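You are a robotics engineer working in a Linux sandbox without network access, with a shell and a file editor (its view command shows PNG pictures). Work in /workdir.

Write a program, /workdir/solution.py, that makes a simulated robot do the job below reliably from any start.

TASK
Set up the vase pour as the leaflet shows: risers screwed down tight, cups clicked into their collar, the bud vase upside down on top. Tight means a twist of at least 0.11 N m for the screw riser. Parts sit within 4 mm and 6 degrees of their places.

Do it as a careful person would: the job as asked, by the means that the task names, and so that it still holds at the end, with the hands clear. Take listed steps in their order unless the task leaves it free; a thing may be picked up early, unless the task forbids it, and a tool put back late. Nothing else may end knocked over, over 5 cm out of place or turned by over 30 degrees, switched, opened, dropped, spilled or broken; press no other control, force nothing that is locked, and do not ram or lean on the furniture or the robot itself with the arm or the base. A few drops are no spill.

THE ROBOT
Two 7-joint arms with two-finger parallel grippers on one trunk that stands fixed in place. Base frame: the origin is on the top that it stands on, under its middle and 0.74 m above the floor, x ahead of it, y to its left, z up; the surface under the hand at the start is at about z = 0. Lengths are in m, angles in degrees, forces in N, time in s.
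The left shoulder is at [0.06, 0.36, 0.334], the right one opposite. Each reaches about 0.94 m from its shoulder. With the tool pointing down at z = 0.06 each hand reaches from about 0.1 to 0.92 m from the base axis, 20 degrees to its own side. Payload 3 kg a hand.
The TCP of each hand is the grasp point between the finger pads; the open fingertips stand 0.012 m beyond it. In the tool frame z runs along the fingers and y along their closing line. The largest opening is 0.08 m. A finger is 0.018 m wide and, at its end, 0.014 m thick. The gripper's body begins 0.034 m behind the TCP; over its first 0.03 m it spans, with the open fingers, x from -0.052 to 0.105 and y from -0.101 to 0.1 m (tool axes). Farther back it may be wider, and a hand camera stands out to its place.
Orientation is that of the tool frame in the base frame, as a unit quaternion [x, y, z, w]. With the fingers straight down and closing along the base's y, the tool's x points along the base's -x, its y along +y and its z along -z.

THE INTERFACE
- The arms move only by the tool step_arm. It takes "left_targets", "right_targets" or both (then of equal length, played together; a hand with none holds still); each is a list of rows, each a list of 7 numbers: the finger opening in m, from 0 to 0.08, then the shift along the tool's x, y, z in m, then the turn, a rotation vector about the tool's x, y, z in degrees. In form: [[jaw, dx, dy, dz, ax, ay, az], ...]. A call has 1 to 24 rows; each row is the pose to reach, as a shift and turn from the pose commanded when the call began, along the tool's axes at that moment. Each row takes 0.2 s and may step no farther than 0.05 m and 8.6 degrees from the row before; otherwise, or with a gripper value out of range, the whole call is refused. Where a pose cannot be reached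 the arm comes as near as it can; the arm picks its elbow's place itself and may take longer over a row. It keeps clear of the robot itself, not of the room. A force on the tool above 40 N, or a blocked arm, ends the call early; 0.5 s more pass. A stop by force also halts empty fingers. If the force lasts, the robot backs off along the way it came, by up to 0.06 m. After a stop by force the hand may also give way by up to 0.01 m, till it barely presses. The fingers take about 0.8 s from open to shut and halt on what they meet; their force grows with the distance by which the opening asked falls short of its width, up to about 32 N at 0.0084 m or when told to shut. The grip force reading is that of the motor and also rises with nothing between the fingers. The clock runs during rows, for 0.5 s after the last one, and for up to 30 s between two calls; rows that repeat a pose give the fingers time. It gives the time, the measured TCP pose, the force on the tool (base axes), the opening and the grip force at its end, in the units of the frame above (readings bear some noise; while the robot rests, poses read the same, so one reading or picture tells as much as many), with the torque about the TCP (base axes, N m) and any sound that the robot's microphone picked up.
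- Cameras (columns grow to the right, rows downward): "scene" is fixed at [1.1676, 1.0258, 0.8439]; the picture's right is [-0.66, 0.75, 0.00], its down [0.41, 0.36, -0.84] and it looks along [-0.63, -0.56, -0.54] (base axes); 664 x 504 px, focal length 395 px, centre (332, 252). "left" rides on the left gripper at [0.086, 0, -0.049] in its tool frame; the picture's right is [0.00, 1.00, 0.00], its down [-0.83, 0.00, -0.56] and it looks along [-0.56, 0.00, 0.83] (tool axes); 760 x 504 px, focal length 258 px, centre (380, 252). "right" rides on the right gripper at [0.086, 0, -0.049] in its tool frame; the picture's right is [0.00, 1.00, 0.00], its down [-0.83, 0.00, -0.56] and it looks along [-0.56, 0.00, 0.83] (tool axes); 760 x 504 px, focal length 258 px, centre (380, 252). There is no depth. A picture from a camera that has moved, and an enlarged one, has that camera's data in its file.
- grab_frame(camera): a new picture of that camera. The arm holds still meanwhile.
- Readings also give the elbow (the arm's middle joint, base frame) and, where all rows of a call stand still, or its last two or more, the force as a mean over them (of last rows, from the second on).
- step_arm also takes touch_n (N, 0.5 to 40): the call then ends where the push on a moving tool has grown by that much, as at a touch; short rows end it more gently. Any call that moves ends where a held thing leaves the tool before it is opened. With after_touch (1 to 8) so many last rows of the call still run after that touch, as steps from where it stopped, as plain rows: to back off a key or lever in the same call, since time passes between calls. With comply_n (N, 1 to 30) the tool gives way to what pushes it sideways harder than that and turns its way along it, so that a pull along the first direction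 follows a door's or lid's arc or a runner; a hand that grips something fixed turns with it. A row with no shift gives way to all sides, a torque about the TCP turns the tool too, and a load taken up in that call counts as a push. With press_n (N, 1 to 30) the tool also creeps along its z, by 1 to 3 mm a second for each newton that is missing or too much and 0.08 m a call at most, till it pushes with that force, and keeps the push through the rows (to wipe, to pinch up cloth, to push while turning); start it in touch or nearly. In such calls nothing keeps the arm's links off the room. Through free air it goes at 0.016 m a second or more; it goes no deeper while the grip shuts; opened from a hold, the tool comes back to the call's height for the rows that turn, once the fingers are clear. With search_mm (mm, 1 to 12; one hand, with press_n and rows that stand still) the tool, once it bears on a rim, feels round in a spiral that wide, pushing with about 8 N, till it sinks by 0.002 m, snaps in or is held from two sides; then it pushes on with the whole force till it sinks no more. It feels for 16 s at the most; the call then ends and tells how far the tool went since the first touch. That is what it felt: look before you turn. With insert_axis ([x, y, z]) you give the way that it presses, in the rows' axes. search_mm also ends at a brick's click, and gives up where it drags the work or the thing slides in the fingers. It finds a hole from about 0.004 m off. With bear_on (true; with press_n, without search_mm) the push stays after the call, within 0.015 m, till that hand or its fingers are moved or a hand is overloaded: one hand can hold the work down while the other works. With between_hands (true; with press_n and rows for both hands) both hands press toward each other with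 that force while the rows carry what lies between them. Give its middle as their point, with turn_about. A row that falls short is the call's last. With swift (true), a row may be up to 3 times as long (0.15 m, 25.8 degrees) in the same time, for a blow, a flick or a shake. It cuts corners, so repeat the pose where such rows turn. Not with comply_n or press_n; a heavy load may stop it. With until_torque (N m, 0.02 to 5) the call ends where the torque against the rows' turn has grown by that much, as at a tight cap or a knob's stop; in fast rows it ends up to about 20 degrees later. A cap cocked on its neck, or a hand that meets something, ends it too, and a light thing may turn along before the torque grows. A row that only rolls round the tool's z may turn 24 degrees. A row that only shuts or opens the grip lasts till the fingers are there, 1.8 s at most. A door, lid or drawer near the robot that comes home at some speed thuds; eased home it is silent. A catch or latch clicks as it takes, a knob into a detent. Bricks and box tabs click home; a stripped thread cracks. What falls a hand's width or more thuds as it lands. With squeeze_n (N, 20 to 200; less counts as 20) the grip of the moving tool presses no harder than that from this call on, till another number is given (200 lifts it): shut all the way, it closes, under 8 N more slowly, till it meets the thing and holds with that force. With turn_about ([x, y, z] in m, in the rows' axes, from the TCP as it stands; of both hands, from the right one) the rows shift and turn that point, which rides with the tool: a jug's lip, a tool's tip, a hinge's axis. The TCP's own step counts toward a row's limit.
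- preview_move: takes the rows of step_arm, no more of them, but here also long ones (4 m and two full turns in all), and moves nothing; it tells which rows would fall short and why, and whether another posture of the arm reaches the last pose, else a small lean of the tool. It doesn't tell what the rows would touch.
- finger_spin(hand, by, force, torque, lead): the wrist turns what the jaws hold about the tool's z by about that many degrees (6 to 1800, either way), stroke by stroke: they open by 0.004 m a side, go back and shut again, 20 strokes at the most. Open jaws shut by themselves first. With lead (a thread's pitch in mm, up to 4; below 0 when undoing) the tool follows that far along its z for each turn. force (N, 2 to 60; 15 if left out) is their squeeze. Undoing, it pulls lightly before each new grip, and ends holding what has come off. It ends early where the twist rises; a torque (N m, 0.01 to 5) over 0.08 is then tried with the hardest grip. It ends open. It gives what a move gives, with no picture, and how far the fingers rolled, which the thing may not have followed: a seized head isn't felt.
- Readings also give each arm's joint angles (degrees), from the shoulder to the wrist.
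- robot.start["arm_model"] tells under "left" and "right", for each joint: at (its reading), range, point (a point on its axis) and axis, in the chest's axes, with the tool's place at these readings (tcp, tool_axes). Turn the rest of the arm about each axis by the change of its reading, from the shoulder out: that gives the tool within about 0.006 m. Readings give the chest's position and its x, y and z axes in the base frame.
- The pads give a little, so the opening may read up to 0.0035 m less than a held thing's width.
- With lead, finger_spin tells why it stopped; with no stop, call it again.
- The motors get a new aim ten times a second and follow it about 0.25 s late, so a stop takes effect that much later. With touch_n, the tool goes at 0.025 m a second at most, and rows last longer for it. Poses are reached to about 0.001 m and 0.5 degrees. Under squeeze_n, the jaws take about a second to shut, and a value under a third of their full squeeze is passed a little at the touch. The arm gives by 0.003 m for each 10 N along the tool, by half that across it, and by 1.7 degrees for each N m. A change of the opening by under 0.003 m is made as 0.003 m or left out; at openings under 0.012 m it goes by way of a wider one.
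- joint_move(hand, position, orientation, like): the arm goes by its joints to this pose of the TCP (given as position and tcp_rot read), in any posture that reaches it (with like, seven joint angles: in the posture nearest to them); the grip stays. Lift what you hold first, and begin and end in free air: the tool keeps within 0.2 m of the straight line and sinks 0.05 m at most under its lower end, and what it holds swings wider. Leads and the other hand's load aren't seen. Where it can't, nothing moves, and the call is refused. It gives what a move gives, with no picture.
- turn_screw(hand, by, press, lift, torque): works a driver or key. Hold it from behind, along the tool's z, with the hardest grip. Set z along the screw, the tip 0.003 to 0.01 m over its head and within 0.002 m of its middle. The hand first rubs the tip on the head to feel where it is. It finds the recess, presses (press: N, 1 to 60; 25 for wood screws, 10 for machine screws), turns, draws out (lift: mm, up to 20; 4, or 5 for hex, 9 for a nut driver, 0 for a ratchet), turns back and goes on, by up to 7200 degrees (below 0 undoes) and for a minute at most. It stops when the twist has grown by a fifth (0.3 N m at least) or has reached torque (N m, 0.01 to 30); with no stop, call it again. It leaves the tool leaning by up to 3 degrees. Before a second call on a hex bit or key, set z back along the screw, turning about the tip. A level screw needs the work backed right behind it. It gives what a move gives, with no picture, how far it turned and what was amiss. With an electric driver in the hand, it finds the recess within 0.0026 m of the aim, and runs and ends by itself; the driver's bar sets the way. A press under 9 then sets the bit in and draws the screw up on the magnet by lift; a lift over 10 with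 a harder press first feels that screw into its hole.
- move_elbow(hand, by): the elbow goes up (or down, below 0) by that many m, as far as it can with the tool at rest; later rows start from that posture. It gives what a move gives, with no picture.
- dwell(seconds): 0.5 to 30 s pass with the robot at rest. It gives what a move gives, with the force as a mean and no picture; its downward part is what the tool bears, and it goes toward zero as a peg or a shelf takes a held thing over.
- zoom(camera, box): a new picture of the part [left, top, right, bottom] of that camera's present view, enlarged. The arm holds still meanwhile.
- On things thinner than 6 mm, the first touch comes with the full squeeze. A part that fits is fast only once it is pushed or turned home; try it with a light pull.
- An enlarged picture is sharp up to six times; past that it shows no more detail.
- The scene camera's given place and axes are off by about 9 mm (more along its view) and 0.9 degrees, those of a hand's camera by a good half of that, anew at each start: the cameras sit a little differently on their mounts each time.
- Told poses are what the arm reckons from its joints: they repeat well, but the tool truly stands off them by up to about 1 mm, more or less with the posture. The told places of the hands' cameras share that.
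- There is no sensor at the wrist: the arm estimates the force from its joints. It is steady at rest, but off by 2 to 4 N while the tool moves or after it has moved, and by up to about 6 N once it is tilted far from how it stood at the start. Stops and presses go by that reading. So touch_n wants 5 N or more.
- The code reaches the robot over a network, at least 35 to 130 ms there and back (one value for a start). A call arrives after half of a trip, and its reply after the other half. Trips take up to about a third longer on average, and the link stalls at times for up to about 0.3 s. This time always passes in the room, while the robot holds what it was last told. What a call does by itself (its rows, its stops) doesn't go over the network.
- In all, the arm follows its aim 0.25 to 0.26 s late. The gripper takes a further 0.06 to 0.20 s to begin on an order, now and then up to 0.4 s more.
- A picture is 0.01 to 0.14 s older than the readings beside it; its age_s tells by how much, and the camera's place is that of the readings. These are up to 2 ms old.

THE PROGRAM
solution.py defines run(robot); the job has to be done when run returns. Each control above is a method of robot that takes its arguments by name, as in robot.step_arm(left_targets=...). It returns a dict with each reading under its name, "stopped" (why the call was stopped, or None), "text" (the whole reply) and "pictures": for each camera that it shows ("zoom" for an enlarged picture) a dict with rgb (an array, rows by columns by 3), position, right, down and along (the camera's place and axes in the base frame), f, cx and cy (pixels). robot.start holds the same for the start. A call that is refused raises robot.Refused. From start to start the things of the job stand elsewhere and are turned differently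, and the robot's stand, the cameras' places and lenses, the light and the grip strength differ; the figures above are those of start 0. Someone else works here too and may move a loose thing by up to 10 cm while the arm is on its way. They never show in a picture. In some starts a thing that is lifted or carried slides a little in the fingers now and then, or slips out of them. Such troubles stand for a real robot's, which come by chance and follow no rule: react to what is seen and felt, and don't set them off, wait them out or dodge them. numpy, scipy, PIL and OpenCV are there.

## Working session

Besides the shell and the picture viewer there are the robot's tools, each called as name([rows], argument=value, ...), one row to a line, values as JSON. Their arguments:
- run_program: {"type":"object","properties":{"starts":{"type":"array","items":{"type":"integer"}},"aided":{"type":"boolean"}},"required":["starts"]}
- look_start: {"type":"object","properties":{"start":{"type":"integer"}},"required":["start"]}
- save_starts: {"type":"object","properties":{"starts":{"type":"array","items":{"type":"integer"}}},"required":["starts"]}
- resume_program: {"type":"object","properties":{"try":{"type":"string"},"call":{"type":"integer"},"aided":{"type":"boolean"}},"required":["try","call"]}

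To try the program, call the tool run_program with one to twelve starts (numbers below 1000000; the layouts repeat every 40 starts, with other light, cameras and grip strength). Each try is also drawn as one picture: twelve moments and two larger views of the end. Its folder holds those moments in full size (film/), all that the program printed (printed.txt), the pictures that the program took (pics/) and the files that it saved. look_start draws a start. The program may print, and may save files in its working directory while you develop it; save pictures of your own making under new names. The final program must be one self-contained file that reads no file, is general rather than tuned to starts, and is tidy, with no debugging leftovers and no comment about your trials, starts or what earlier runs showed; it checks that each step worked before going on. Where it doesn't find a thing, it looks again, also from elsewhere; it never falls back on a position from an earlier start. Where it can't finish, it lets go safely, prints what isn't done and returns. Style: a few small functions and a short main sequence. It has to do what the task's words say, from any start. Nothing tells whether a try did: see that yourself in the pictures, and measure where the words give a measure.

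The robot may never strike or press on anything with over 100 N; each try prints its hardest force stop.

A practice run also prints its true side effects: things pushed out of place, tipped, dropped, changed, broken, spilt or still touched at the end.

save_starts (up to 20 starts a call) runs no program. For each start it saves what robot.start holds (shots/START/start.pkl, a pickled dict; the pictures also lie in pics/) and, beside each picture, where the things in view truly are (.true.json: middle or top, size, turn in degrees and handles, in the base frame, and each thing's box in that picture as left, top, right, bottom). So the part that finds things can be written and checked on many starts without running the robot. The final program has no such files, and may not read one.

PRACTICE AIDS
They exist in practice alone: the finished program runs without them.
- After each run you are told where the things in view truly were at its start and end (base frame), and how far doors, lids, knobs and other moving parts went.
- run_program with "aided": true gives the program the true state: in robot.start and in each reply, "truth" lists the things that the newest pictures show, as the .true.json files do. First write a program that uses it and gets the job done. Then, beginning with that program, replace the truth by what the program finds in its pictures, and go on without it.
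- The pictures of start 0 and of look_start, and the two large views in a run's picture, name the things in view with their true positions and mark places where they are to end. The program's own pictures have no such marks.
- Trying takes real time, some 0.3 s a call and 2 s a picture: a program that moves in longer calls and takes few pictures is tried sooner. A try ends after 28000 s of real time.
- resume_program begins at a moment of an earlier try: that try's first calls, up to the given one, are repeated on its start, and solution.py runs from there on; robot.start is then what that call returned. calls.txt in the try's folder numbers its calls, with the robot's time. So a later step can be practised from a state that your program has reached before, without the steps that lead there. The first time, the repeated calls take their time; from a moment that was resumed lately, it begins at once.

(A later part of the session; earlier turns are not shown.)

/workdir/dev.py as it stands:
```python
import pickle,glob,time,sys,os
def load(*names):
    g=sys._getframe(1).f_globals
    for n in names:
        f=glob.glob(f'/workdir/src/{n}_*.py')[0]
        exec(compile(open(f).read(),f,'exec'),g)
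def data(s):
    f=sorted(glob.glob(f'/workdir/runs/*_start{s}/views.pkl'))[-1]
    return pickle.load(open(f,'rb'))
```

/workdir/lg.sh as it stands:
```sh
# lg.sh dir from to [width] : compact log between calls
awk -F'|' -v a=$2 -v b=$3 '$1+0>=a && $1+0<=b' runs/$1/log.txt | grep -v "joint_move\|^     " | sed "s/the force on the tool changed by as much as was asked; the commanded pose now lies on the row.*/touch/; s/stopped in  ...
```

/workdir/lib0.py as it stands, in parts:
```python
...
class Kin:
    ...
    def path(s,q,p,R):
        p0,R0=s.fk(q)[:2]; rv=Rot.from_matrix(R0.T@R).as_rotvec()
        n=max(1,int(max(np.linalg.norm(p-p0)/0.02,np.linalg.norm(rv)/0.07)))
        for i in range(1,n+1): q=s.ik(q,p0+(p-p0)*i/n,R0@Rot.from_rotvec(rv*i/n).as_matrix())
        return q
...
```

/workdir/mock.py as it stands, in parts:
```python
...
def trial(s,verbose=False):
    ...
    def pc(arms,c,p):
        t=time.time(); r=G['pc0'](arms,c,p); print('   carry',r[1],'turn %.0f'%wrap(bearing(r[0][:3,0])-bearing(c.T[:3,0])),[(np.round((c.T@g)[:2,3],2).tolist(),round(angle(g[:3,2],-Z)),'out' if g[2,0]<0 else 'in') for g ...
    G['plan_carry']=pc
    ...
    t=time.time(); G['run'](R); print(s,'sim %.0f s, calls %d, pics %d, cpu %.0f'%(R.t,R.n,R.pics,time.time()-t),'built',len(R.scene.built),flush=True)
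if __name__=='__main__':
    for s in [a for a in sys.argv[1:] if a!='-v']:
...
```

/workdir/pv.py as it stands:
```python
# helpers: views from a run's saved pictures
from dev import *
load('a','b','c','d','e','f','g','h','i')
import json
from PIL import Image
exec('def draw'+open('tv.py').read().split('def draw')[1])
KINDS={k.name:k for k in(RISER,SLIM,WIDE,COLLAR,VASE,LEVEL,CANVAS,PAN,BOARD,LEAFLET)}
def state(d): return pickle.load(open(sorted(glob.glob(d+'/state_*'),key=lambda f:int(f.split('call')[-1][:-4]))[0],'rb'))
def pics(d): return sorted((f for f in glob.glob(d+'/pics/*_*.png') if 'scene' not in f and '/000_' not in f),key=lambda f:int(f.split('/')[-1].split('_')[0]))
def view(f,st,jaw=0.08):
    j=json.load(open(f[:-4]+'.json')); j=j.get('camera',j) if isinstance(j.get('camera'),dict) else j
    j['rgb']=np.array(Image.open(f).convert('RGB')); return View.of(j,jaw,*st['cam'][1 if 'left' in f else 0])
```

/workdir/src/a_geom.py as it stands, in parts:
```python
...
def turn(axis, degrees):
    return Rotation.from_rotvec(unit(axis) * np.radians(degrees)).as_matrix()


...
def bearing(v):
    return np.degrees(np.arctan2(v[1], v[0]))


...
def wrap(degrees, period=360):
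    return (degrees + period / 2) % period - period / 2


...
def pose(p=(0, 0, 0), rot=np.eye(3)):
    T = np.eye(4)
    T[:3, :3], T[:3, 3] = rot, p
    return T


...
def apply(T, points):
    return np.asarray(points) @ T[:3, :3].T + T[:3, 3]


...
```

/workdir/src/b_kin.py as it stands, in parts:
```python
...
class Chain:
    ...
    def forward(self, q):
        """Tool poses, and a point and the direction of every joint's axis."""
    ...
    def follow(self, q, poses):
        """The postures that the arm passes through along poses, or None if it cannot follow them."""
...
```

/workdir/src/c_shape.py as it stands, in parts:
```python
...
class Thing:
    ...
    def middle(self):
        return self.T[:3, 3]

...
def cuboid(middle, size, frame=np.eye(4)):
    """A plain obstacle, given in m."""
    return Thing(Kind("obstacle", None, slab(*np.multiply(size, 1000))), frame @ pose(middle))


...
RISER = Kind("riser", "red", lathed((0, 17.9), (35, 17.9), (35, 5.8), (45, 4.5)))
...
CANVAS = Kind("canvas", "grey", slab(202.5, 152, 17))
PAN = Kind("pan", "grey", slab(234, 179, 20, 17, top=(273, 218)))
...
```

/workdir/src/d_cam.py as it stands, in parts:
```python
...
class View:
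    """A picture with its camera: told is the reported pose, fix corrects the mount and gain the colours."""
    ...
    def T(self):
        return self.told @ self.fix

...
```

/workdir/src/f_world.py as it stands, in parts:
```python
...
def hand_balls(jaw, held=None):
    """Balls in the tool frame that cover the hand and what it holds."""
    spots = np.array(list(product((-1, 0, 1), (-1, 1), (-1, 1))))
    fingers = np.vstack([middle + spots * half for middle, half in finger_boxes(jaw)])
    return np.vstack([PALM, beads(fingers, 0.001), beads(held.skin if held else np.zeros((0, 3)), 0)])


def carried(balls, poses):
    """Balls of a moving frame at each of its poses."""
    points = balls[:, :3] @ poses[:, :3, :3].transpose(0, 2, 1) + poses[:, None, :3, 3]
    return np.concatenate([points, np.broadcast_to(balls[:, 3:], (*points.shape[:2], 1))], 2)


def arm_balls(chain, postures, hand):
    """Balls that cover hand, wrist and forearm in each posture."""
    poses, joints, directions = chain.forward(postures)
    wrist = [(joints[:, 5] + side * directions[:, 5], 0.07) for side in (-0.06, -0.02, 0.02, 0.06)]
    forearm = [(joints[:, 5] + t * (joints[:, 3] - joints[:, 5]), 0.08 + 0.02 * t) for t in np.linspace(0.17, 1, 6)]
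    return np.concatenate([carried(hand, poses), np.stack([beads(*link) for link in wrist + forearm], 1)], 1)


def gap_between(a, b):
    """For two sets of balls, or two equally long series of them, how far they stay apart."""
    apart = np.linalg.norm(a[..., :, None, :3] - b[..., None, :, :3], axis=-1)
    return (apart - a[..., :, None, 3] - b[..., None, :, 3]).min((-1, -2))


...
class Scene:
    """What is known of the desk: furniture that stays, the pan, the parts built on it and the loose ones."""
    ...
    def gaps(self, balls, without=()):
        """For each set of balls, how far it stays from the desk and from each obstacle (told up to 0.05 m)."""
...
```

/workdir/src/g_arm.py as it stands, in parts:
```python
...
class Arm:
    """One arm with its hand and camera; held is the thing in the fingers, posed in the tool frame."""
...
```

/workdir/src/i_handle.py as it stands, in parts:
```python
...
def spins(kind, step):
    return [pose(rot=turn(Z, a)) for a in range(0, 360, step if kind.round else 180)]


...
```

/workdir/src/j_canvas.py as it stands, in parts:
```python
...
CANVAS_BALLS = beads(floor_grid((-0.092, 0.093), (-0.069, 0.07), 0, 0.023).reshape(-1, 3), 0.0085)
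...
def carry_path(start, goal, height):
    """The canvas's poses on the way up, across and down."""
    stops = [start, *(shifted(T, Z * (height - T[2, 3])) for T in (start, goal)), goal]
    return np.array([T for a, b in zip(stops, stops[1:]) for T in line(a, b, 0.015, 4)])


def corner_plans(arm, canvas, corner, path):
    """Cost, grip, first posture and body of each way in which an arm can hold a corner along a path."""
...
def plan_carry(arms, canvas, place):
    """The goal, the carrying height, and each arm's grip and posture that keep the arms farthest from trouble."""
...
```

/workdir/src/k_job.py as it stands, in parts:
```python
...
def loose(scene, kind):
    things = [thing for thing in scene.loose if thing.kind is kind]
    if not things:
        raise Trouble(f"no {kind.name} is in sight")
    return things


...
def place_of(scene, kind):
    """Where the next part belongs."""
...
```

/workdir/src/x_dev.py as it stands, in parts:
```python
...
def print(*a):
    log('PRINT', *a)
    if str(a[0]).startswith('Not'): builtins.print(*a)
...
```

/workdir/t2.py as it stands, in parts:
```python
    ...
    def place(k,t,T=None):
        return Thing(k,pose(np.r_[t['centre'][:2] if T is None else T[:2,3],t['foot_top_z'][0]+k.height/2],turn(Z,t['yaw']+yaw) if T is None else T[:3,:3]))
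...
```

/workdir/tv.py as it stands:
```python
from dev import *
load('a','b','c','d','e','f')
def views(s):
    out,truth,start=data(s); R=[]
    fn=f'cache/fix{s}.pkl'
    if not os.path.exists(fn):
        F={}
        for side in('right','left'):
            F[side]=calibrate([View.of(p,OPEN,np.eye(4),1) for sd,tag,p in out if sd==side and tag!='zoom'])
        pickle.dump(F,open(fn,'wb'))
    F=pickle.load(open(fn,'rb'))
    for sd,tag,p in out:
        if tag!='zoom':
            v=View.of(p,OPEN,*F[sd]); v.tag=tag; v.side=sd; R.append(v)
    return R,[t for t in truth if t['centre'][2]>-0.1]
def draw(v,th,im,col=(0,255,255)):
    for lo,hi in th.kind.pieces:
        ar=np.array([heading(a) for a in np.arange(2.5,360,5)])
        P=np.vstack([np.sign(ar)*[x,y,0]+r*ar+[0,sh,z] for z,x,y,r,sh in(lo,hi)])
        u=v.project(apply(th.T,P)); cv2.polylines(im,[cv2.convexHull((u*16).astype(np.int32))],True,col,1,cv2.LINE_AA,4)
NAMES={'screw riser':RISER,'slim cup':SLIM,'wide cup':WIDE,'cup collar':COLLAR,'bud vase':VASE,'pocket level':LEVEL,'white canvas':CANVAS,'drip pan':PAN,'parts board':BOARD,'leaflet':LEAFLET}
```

```bash
cd /workdir && bash lg.sh 017_start0 299 345 150 | head -44; grep "^185|" runs/017_start12/log.txt; grep "PRINT\|===" runs/017_start0/log.txt runs/017_start12/log.txt | cut -c1-130
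```

```text
302|976 refit riser [662.9 -276.6 26.2] tilt 89.1 yaw 43.5 | err [0.9 0.4 0.2] tilt 90 yaw 133.0 sup 0.88 moved [0.3 -0.2 -0.7]
302|976 plan right riser tool tilt 44 cam z 0.70 pitch 45 at [667.7 -272.1 29.4]
303|980 s  r [694.7 -160.7 154.4] w50.5 F[-0.7, -2.0, 0.1] Tz0.02 
306|985 s {'touch_n': 8} r [667.6 -272.2 29.8] w50.5 F[2.9, -3.1, 0.2] Tz-0.15 
307|987 s {'squeeze_n': 200} r [667.5 -272.2 29.6] w35.3 F[2.6, -3.3, 0.3] Tz-0.15 
308|988 s  r [667.6 -272.1 69.0] w35.3 F[0.6, -2.9, -2.4] Tz0.02 
309|990 s  r [667.2 -271.6 157.5] w0.0 F[0.5, -3.1, -2.5] Tz-0.28 ['STOP 4: the held thing left the tool; the commanded pose is now the measured one']
309|990 PRINT Trying again: the riser is no longer in the fingers
310|992 s  r [667.3 -271.5 157.6] w80.2 F[0.8, -3.3, -2.5] Tz-0.21 ['heard: thud']
326|1010 pan pan [521.5 6.0 10.0] tilt 0.0 yaw -156.7 | err [-0.5 0.0 0.0] tilt 0 yaw -157.0
326|1010 survey 
330|1018 refit riser [390.7 303.1 40.1] tilt 92.3 yaw -154.1 | err [-57.3 288.1 5.1] tilt 0 yaw 12.0 sup 0.26 moved [-10.1 1.1 9.2]
330|1018 PRINT Trying again: the riser is not where it was
185|459   REFUSED joint_move it found no way there; nothing moved
185|459 PRINT Trying again: joint_move was refused: it found no way there; nothing moved
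runs/017_start0/log.txt:0|0 === STEP 0 outer cpu 0
runs/017_start0/log.txt:39|57 === STEP 1 fit_riser cpu 30
runs/017_start0/log.txt:73|121 PRINT Trying again: the riser has moved
runs/017_start0/log.txt:126|367 PRINT Trying again: the riser is not tight on its nut
runs/017_start0/log.txt:153|419 === STEP 2 fit_riser cpu 45
runs/017_start0/log.txt:211|667 === STEP 3 fit_riser cpu 49
runs/017_start0/log.txt:269|918 PRINT Trying again: the riser is not tight on its nut
runs/017_start0/log.txt:297|970 === STEP 4 fit_riser cpu 57
runs/017_start0/log.txt:309|990 PRINT Trying again: the riser is no longer in the fingers
runs/017_start0/log.txt:330|1018 PRINT Trying again: the riser is not where it was
runs/017_start0/log.txt:386|1106 PRINT Trying again: the riser has moved
runs/017_start0/log.txt:386|1106 PRINT Not done (the riser has moved): riser, canvas, level, wide cup, collar, slim cup, vase
runs/017_start12/log.txt:0|0 === STEP 0 outer cpu 0
runs/017_start12/log.txt:39|64 === STEP 1 fit_riser cpu 30
runs/017_start12/log.txt:53|101 PRINT Trying again: joint_move was refused: it found no way there; nothing moved
runs/017_start12/log.txt:116|196 PRINT Trying again: the riser is no longer in the fingers
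runs/017_start12/log.txt:170|437 === STEP 2 fit_riser cpu 46
runs/017_start12/log.txt:185|459 PRINT Trying again: joint_move was refused: it found no way there; nothing moved
runs/017_start12/log.txt:186|460 PRINT Trying again: no free way for the right arm
runs/017_start12/log.txt:187|462 PRINT Trying again: no free way for the right arm
runs/017_start12/log.txt:187|462 PRINT Not done (no free way for the right arm): riser, riser, riser, canvas, level, wide cup, col
```

```bash
cd /workdir && awk -F'|' '$1+0>=104 && $1+0<=118' runs/017_start12/log.txt | cut -c1-170;  grep -A8 "^13[0-9]|.*survey" runs/017_start12/log.txt | grep riser | cut -c1-120; echo; bash lg.sh 017_start0 55 73 150; bash lg.sh 017_start0 112 126 190;  bash lg.sh 017_start0 146 153 190; bash lg.sh 017_start0 255 269 190 | grep "spin\|top\|lowered\|held"; bash lg.sh 017_start0 288 297 190 | grep "spin\|top\|lowered\|held"
```

```text
104|181    joint_move  r [595.2 -240.2 160.2] w79.9 F[1.1, 1.1, 1.7] Tz0.04 
105|181 refit riser [629.2 -357.2 31.5] tilt 0.0 yaw 0.0 | err [0.2 0.8 -0.5] tilt 0 yaw 150.0 sup 0.86 moved [-1.2 -2.3 -0.2]
106|183    joint_move  r [685.2 -84.8 234.6] w79.9 F[-1.3, 0.6, 1.6] Tz0.11 
108|185    joint_move  r [485.1 174.7 236.0] w79.9 F[-1.0, 1.3, 1.4] Tz0.07 
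109|185 pan pan [555.2 21.4 10.0] tilt 0.0 yaw 87.3 | err [0.2 1.4 0.0] tilt 0 yaw 87.0
109|185 plan right riser tool tilt 0 cam z -0.00 pitch 0 at [629.2 -357.2 34.0]
110|187    step_arm  r [485.9 173.9 234.9] w50.0 F[-0.3, 1.1, 0.9] Tz0.05 
111|189    joint_move  r [629.3 -357.9 94.6] w50.0 F[0.4, 0.0, 1.0] Tz0.03 
113|192    step_arm {'touch_n': 8} r [628.7 -357.0 33.3] w50.0 F[-0.4, 3.1, 3.0] Tz0.21 
114|194    step_arm {'squeeze_n': 200} r [628.7 -357.0 33.4] w35.2 F[0.0, 3.2, 3.4] Tz0.21 
115|195    step_arm  r [628.8 -356.8 73.8] w35.2 F[0.9, 0.4, 0.1] Tz-0.09 
116|196    step_arm  r [628.6 -356.6 109.9] w0.0 F[0.2, 0.9, 0.3] Tz-0.2 ['stopped in row 2 (right hand): the held thing left the tool; the commanded pose is now the meas
116|196 PRINT Trying again: the riser is no longer in the fingers
117|198    step_arm  r [628.7 -356.6 109.8] w79.9 F[0.2, 0.9, 0.3] Tz-0.21 
118|200    joint_move  r [481.4 -200.1 323.0] w79.9 F[1.5, -0.3, 0.1] Tz-0.18 
     riser [527.2 -210.8 26.1] tilt 85.8 yaw 37.4 | err [0.2 1.2 0.1] tilt 90 yaw 128.0 
     riser [598.9 -249.8 25.8] tilt 90.2 yaw -163.8 | err [-1.1 1.2 -0.2] tilt 90 yaw -74.0 
     riser [582.6 -172.4 27.5] tilt 91.3 yaw -128.0 | err [-0.4 1.6 1.5] tilt 90 yaw -39.0 

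55|99 s  r [418.4 -232.4 44.6] w35.0 F[-1.8, -0.5, 0.3] Tz0.52 
56|100 s {'touch_n': 5} r [419.5 -233.2 42.8] w35.0 F[-1.5, -0.5, 1.0] Tz0.37 
57|102 s {'touch_n': 5} r [418.8 -233.7 39.9] w35.0 F[-1.0, -0.4, 1.3] Tz0.41 ["STOP 5: touch
57|102 lowered, above goal 0.5
58|103 s  r [418.8 -233.7 39.9] w50.2 F[-0.8, -0.6, 1.0] Tz0.4 
59|105 s  r [391.2 -185.7 63.6] w50.2 F[-0.4, -1.8, -0.9] Tz0.38 
60|106 s  r [391.3 -185.8 63.5] w80.2 F[-0.4, -1.8, -0.9] Tz0.37 
61|107 s  r [391.4 -186.1 110.1] w80.2 F[-0.4, 0.2, -1.6] Tz0.31 
65|111 refit riser [418.9 -233.6 32.2] tilt 0.0 yaw 0.0 | err [0.9 0.4 0.2] tilt 0 yaw 31.0 sup 0.88 moved [-1.0 2.0 0.1]
69|115 pan pan [529.0 11.2 10.0] tilt 0.0 yaw -153.5 | err [-0.0 1.2 0.0] tilt 0 yaw -153.0
69|115 plan right riser tool tilt 0 cam z -0.00 pitch 0 at [418.9 -233.6 34.0]
70|117 s  r [457.2 162.5 235.0] w50.9 F[0.2, -1.1, -0.4] Tz0.06 
73|121 PRINT Trying again: the riser has moved
112|178 s {'touch_n': 5} r [568.9 73.0 45.3] w34.6 F[0.9, -1.6, 2.0] Tz0.04 ["STOP 4: touch
112|178 lowered, above goal 0.3
113|179 s  r [568.9 73.0 45.3] w50.5 F[0.4, -1.9, 1.7] Tz0.11 
114|181 s  r [568.8 73.1 105.3] w50.5 F[-0.3, 0.9, 0.2] Tz0.06 
115|182 s  r [568.8 73.2 105.0] w50.5 F[-0.3, 0.9, 0.2] Tz0.05 
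117|184 s {'touch_n': 8} r [568.5 72.8 44.7] w50.5 F[-0.2, 0.4, 1.7] Tz0.15 
118|250    finger_spin {'by': 1200, 'torque': 0.25, 'lead': 1.25} r [568.5 72.9 41.3] w53.6 F[0.3, 0.4, 0.3] Tz0.17 ['fingers rolled: 1010.0', 'strokes: 7']
119|314    finger_spin {'by': 1200, 'torque': 0.25, 'lead': 1.25} r [568.3 72.5 37.8] w53.2 F[0.4, 0.3, 0.8] Tz0.1 ['fingers rolled: 900.0', 'strokes: 6']
120|358    finger_spin {'by': 1200, 'torque': 0.25, 'lead': 1.25} r [566.8 73.6 36.7] w52.8 F[0.2, -1.1, 0.4] Tz0.05 ['fingers rolled: 234.0', 'strokes: 5', 'stopped: the twist at the wrist 
121|360 s  r [567.5 74.4 96.7] w52.8 F[-1.0, -1.3, -1.1] Tz0.05 
122|361 s  r [567.7 74.5 96.8] w22.8 F[-0.9, -1.3, -0.9] Tz0.06 
124|363 s  r [568.9 72.4 73.0] w22.8 F[-0.3, -1.5, 1.5] Tz0.07 
125|366 s {'touch_n': 5} r [569.5 73.3 61.1] w22.8 F[-0.4, -1.4, 1.5] Tz0.05 ["STOP 9: touch
125|366 top at 49.1
126|367 s  r [568.9 73.0 121.3] w22.8 F[0.4, 0.9, -0.5] Tz0.01 
126|367 PRINT Trying again: the riser is not tight on its nut
146|397 s {'touch_n': 8} r [565.5 69.4 38.1] w52.1 F[0.0, 0.0, 3.1] Tz0.18 
147|410    finger_spin {'by': 1200, 'torque': 0.25, 'lead': 1.25} r [565.3 68.6 37.9] w55.5 F[-0.2, 0.4, 1.4] Tz-0.02 ['fingers rolled: 1.0', 'strokes: 2', 'stopped: the twist at the wrist r
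148|412 s  r [565.6 69.0 98.3] w55.5 F[-0.1, -1.6, -2.6] Tz-0.03 
149|413 s  r [565.6 69.0 98.2] w23.6 F[-0.2, -1.6, -2.5] Tz-0.02 
151|415 s  r [566.1 70.5 73.8] w23.6 F[-0.6, 0.5, 1.9] Tz0.16 
152|418 s {'touch_n': 5} r [566.1 70.0 61.0] w23.2 F[-0.6, -0.2, 3.1] Tz0.12 ["STOP 9: touch
152|418 top at 49.0
153|419 s  r [566.3 70.1 121.6] w23.6 F[-0.1, -0.3, -1.5] Tz0.07 
153|419 === STEP 2 fit_riser cpu 45
255|735 lowered, above goal -0.1
261|808    finger_spin {'by': 1200, 'torque': 0.25, 'lead': 1.25} r [448.6 14.7 42.0] w54.7 F[-0.7, 1.3, 1.8] Tz0.13 ['fingers rolled: 1050.0', 'strokes: 7']
262|872    finger_spin {'by': 1200, 'torque': 0.25, 'lead': 1.25} r [448.4 14.2 37.8] w54.7 F[-0.8, -1.3, 0.0] Tz0.01 ['fingers rolled: 900.0', 'strokes: 6']
263|909    finger_spin {'by': 1200, 'torque': 0.25, 'lead': 1.25} r [447.5 11.6 37.5] w54.3 F[-0.4, 0.8, 0.3] Tz0.04 ['fingers rolled: 227.0', 'strokes: 4', 'stopped: the twist at the wrist 
268|916 top at 49.1
291|961    finger_spin {'by': 1200, 'torque': 0.25, 'lead': 1.25} r [448.1 16.1 36.3] w55.1 F[-0.7, 0.0, 1.3] Tz0.01 ['fingers rolled: 1.0', 'strokes: 2', 'stopped: the twist at the wrist ro
296|969 top at 48.8
```

```bash
cd /workdir && cat >> pv.py <<'E'
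def world(d,step,s):
    st=pickle.load(open(glob.glob(f'{d}/state_{step}_*')[0],'rb')); sc=Scene(); sc.pan,sc.desk=Thing(PAN,st['pan']),st['desk']
    for k in('fixed','boards','built','loose'): setattr(sc,k,[Thing(KINDS[n],T) if n in KINDS else cuboid((0,0,0),2*h,T) for n,T,h in st[k]])
    class R: start=pickle.load(open(f'shots/{s}/start.pkl','rb'))
    arms=[Arm(R,k,sc) for k in('right','left')]; arms[0].other,arms[1].other=arms[::-1]
    return arms,sc
E
sed -i "s/load('a','b','c','d','e','f','g','h','i')/load('a','b','c','d','e','f','g','h','i','j','k')/" pv.py
cat > t13.py <<'E'
from pv import *
arms,sc=world('runs/017_start1',4,1)
c=loose(sc,CANVAS)[0]; goal,h,holds=plan_carry(arms,c,place_of(sc,CANVAS)); path=carry_path(c.T,goal,h); B=[]
for arm,(g,q) in zip(arms,holds):
    P=arm.chain.follow(q,path@g); b=arm_balls(arm.chain,P,hand_balls(0.04)); B.append(b)
    print(arm.side,np.degrees(P[-1]).round(),(path[-1]@g)[:3,3].round(3),(sc.gaps(b[-1:],[c])[0][:7]*1000).round()); print(arm.chain.forward(P[-1:])[1][0].round(3))
print(gap_between(*B).round(3)); print([(t.kind.name,t.middle.round(3),bearing(t.T[:3,0]).round()) for t in sc.fixed])
E
python3 t13.py; ls runs/017_start1/film
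```

```text
00_0s.png
01_25s.png
02_54s.png
03_94s.png
04_114s.png
05_297s.png
06_454s.png
07_632s.png
08_773s.png
09_1043s.png
10_1224s.png
11_1498s.pngTraceback (most recent call last):
  File "/workdir/t13.py", line 3, in <module>
    c=loose(sc,CANVAS)[0]; goal,h,holds=plan_carry(arms,c,place_of(sc,CANVAS)); path=carry_path(c.T,goal,h); B=[]
                                        ~~~~~~~~~~^^^^^^^^^^^^^^^^^^^^^^^^^^^^
  File "/workdir/src/j_canvas.py", line 49, in plan_carry
    raise Blocked("no room to carry the canvas", canvas.middle)
pv.Blocked: no room to carry the canvas
```

```bash
cd /workdir && cat > t13.py <<'E'
from pv import *
def report(arms,sc,c,place):
  for spin,(a,b),height in product(spins(CANVAS,180),product((-1,1),repeat=2),(0.1,0.145)):
    corner,goal=a*X+b*Y,place@spin; path=carry_path(c.T,goal,height)
    if (c.T[:3,:3]@corner)[1]<0:
        g=sc.gaps(carried(CANVAS_BALLS,path[3:-3]),[c]).min()
        P=[corner_plans(arm,c,side*corner,path) for arm,side in zip(arms,(1,-1))]
        gaps=[gap_between(r[3],l[3]).min() for r,l in product(*P)]
        print('turn %.0f'%wrap(bearing(goal[:3,0])-bearing(c.T[:3,0])),apply(c.T,corner*CANVAS.half).round(2),height,'gap %.3f'%g,len(P[0]),len(P[1]),max(gaps,default=None))
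if __name__=='__main__':
    arms,sc=world('runs/017_start1',4,1)
    c=loose(sc,CANVAS)[0]; c.T=pose((0.4972,0.3436,0.0449),turn(Z,87.5)); place=place_of(sc,CANVAS)
    report(arms,sc,c,place)
    goal,h,holds=plan_carry(arms,c,place); path=carry_path(c.T,goal,h); B=[]
    for arm,(g,q) in zip(arms,holds):
        P=arm.chain.follow(q,path@g); b=arm_balls(arm.chain,P,hand_balls(0.04)); B.append(b)
        print(arm.side,np.degrees(P[-1]).round(),(path[-1]@g)[:3,3].round(3),(sc.gaps(b[-1:],[c])[0][:7]*1000).round()); print(arm.chain.forward(P[-1:])[1][0].round(3))
    print(gap_between(*B).round(3)); print([(t.kind.name,t.middle.round(3),bearing(t.T[:3,0]).round()) for t in sc.fixed])
E
python3 t13.py
```

```text
turn 103 [0.57 0.24 0.04] 0.1 gap 0.006 32 0 None
turn 103 [0.57 0.24 0.04] 0.145 gap 0.035 32 0 None
turn 103 [0.42 0.25 0.04] 0.1 gap 0.006 4 13 0.08479636487902903
turn 103 [0.42 0.25 0.04] 0.145 gap 0.035 4 11 0.053380484010444845
turn -77 [0.57 0.24 0.04] 0.1 gap 0.026 35 0 None
turn -77 [0.57 0.24 0.04] 0.145 gap 0.035 37 0 None
turn -77 [0.42 0.25 0.04] 0.1 gap 0.026 8 64 0.02097023663126249
turn -77 [0.42 0.25 0.04] 0.145 gap 0.035 8 64 0.013087178255935389
right [  13.   36.   20.  114.  -12.   35. -106.] [ 0.561 -0.028  0.063] [49. 50. 50. 50. 50. 50. 50.]
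[[ 0.06  -0.36   0.334]
 [ 0.06  -0.36   0.334]
 [ 0.24  -0.319  0.591]
 [ 0.295 -0.278  0.545]
 [ 0.508 -0.094  0.271]
 [ 0.508 -0.094  0.271]
 [ 0.568 -0.033  0.163]]
left [ 40.  20.  15. 157.  45. -14. -26.] [0.351 0.074 0.05 ] [34.  8. 50. 50. 50. 50. 50.]
[[0.06  0.36  0.334]
 [0.06  0.36  0.334]
 [0.142 0.291 0.631]
 [0.185 0.226 0.604]
 [0.222 0.116 0.229]
 [0.222 0.116 0.229]
 [0.33  0.089 0.146]]
[0.068 0.067 0.065 0.064 0.075 0.077 0.077 0.078 0.08  0.081 0.084 0.086
 0.089 0.093 0.096 0.094 0.087 0.08  0.074 0.068 0.064 0.06  0.059 0.059
 0.062 0.071 0.087 0.111 0.105 0.1   0.1   0.101 0.101]
[('leaflet', array([ 0.163, -0.048,  0.132]), np.float64(-92.0)), ('obstacle', array([ 0.5  , -0.665,  0.5  ]), np.float64(0.0)), ('obstacle', array([0.497, 0.344, 0.026]), np.float64(87.0)), ('obstacle', array([ 0.05, -0.36,  0.07]), np.float64(0.0)), ('obstacle', array([0.05, 0.36, 0.07]), np.float64(0.0)), ('obstacle', array([ 0.28 , -0.52 ,  0.085]), np.float64(90.0))]
```

```bash
cd /workdir && cat > hv.py <<'E'
from pv import *
def unraw(r): return View(cv2.imdecode(r['rgb'],1),r['told'],r['f'],r['middle'],r['jaw'],r['fix'],r['gain'])
def helds(pat):
    R=[]
    for f in sorted(glob.glob(f'runs/{pat}/held_*.pkl')):
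        h=pickle.load(open(f,'rb')); h['view']=unraw(h['view']); h['kind']=KINDS[h['kind']]; h['name']=f[5:].replace('_start','s').replace('/held_',':')[:-4]; R.append(h)
    return R
def sheet(ims,cols):
    while len(ims)%cols: ims.append(ims[0]*0)
    Image.fromarray(np.vstack([np.hstack(ims[i:i+cols]) for i in range(0,len(ims),cols)])).save('m.png')
if __name__=='__main__':
    ims=[]
    for h in helds(sys.argv[1]):
        if h['kind'] is RISER and len(sys.argv)<3: continue
        v=h['view']; im=v.rgb.copy(); draw(v,Thing(h['kind'],h['tool']@h['held']),im); im=im[164:504,210:550].copy(); cv2.putText(im,h['name'],(2,14),0,0.5,(255,255,0)); ims.append(im)
    sheet(ims,5)
E
python3 hv.py '017*'
```

```text
(no output)
```

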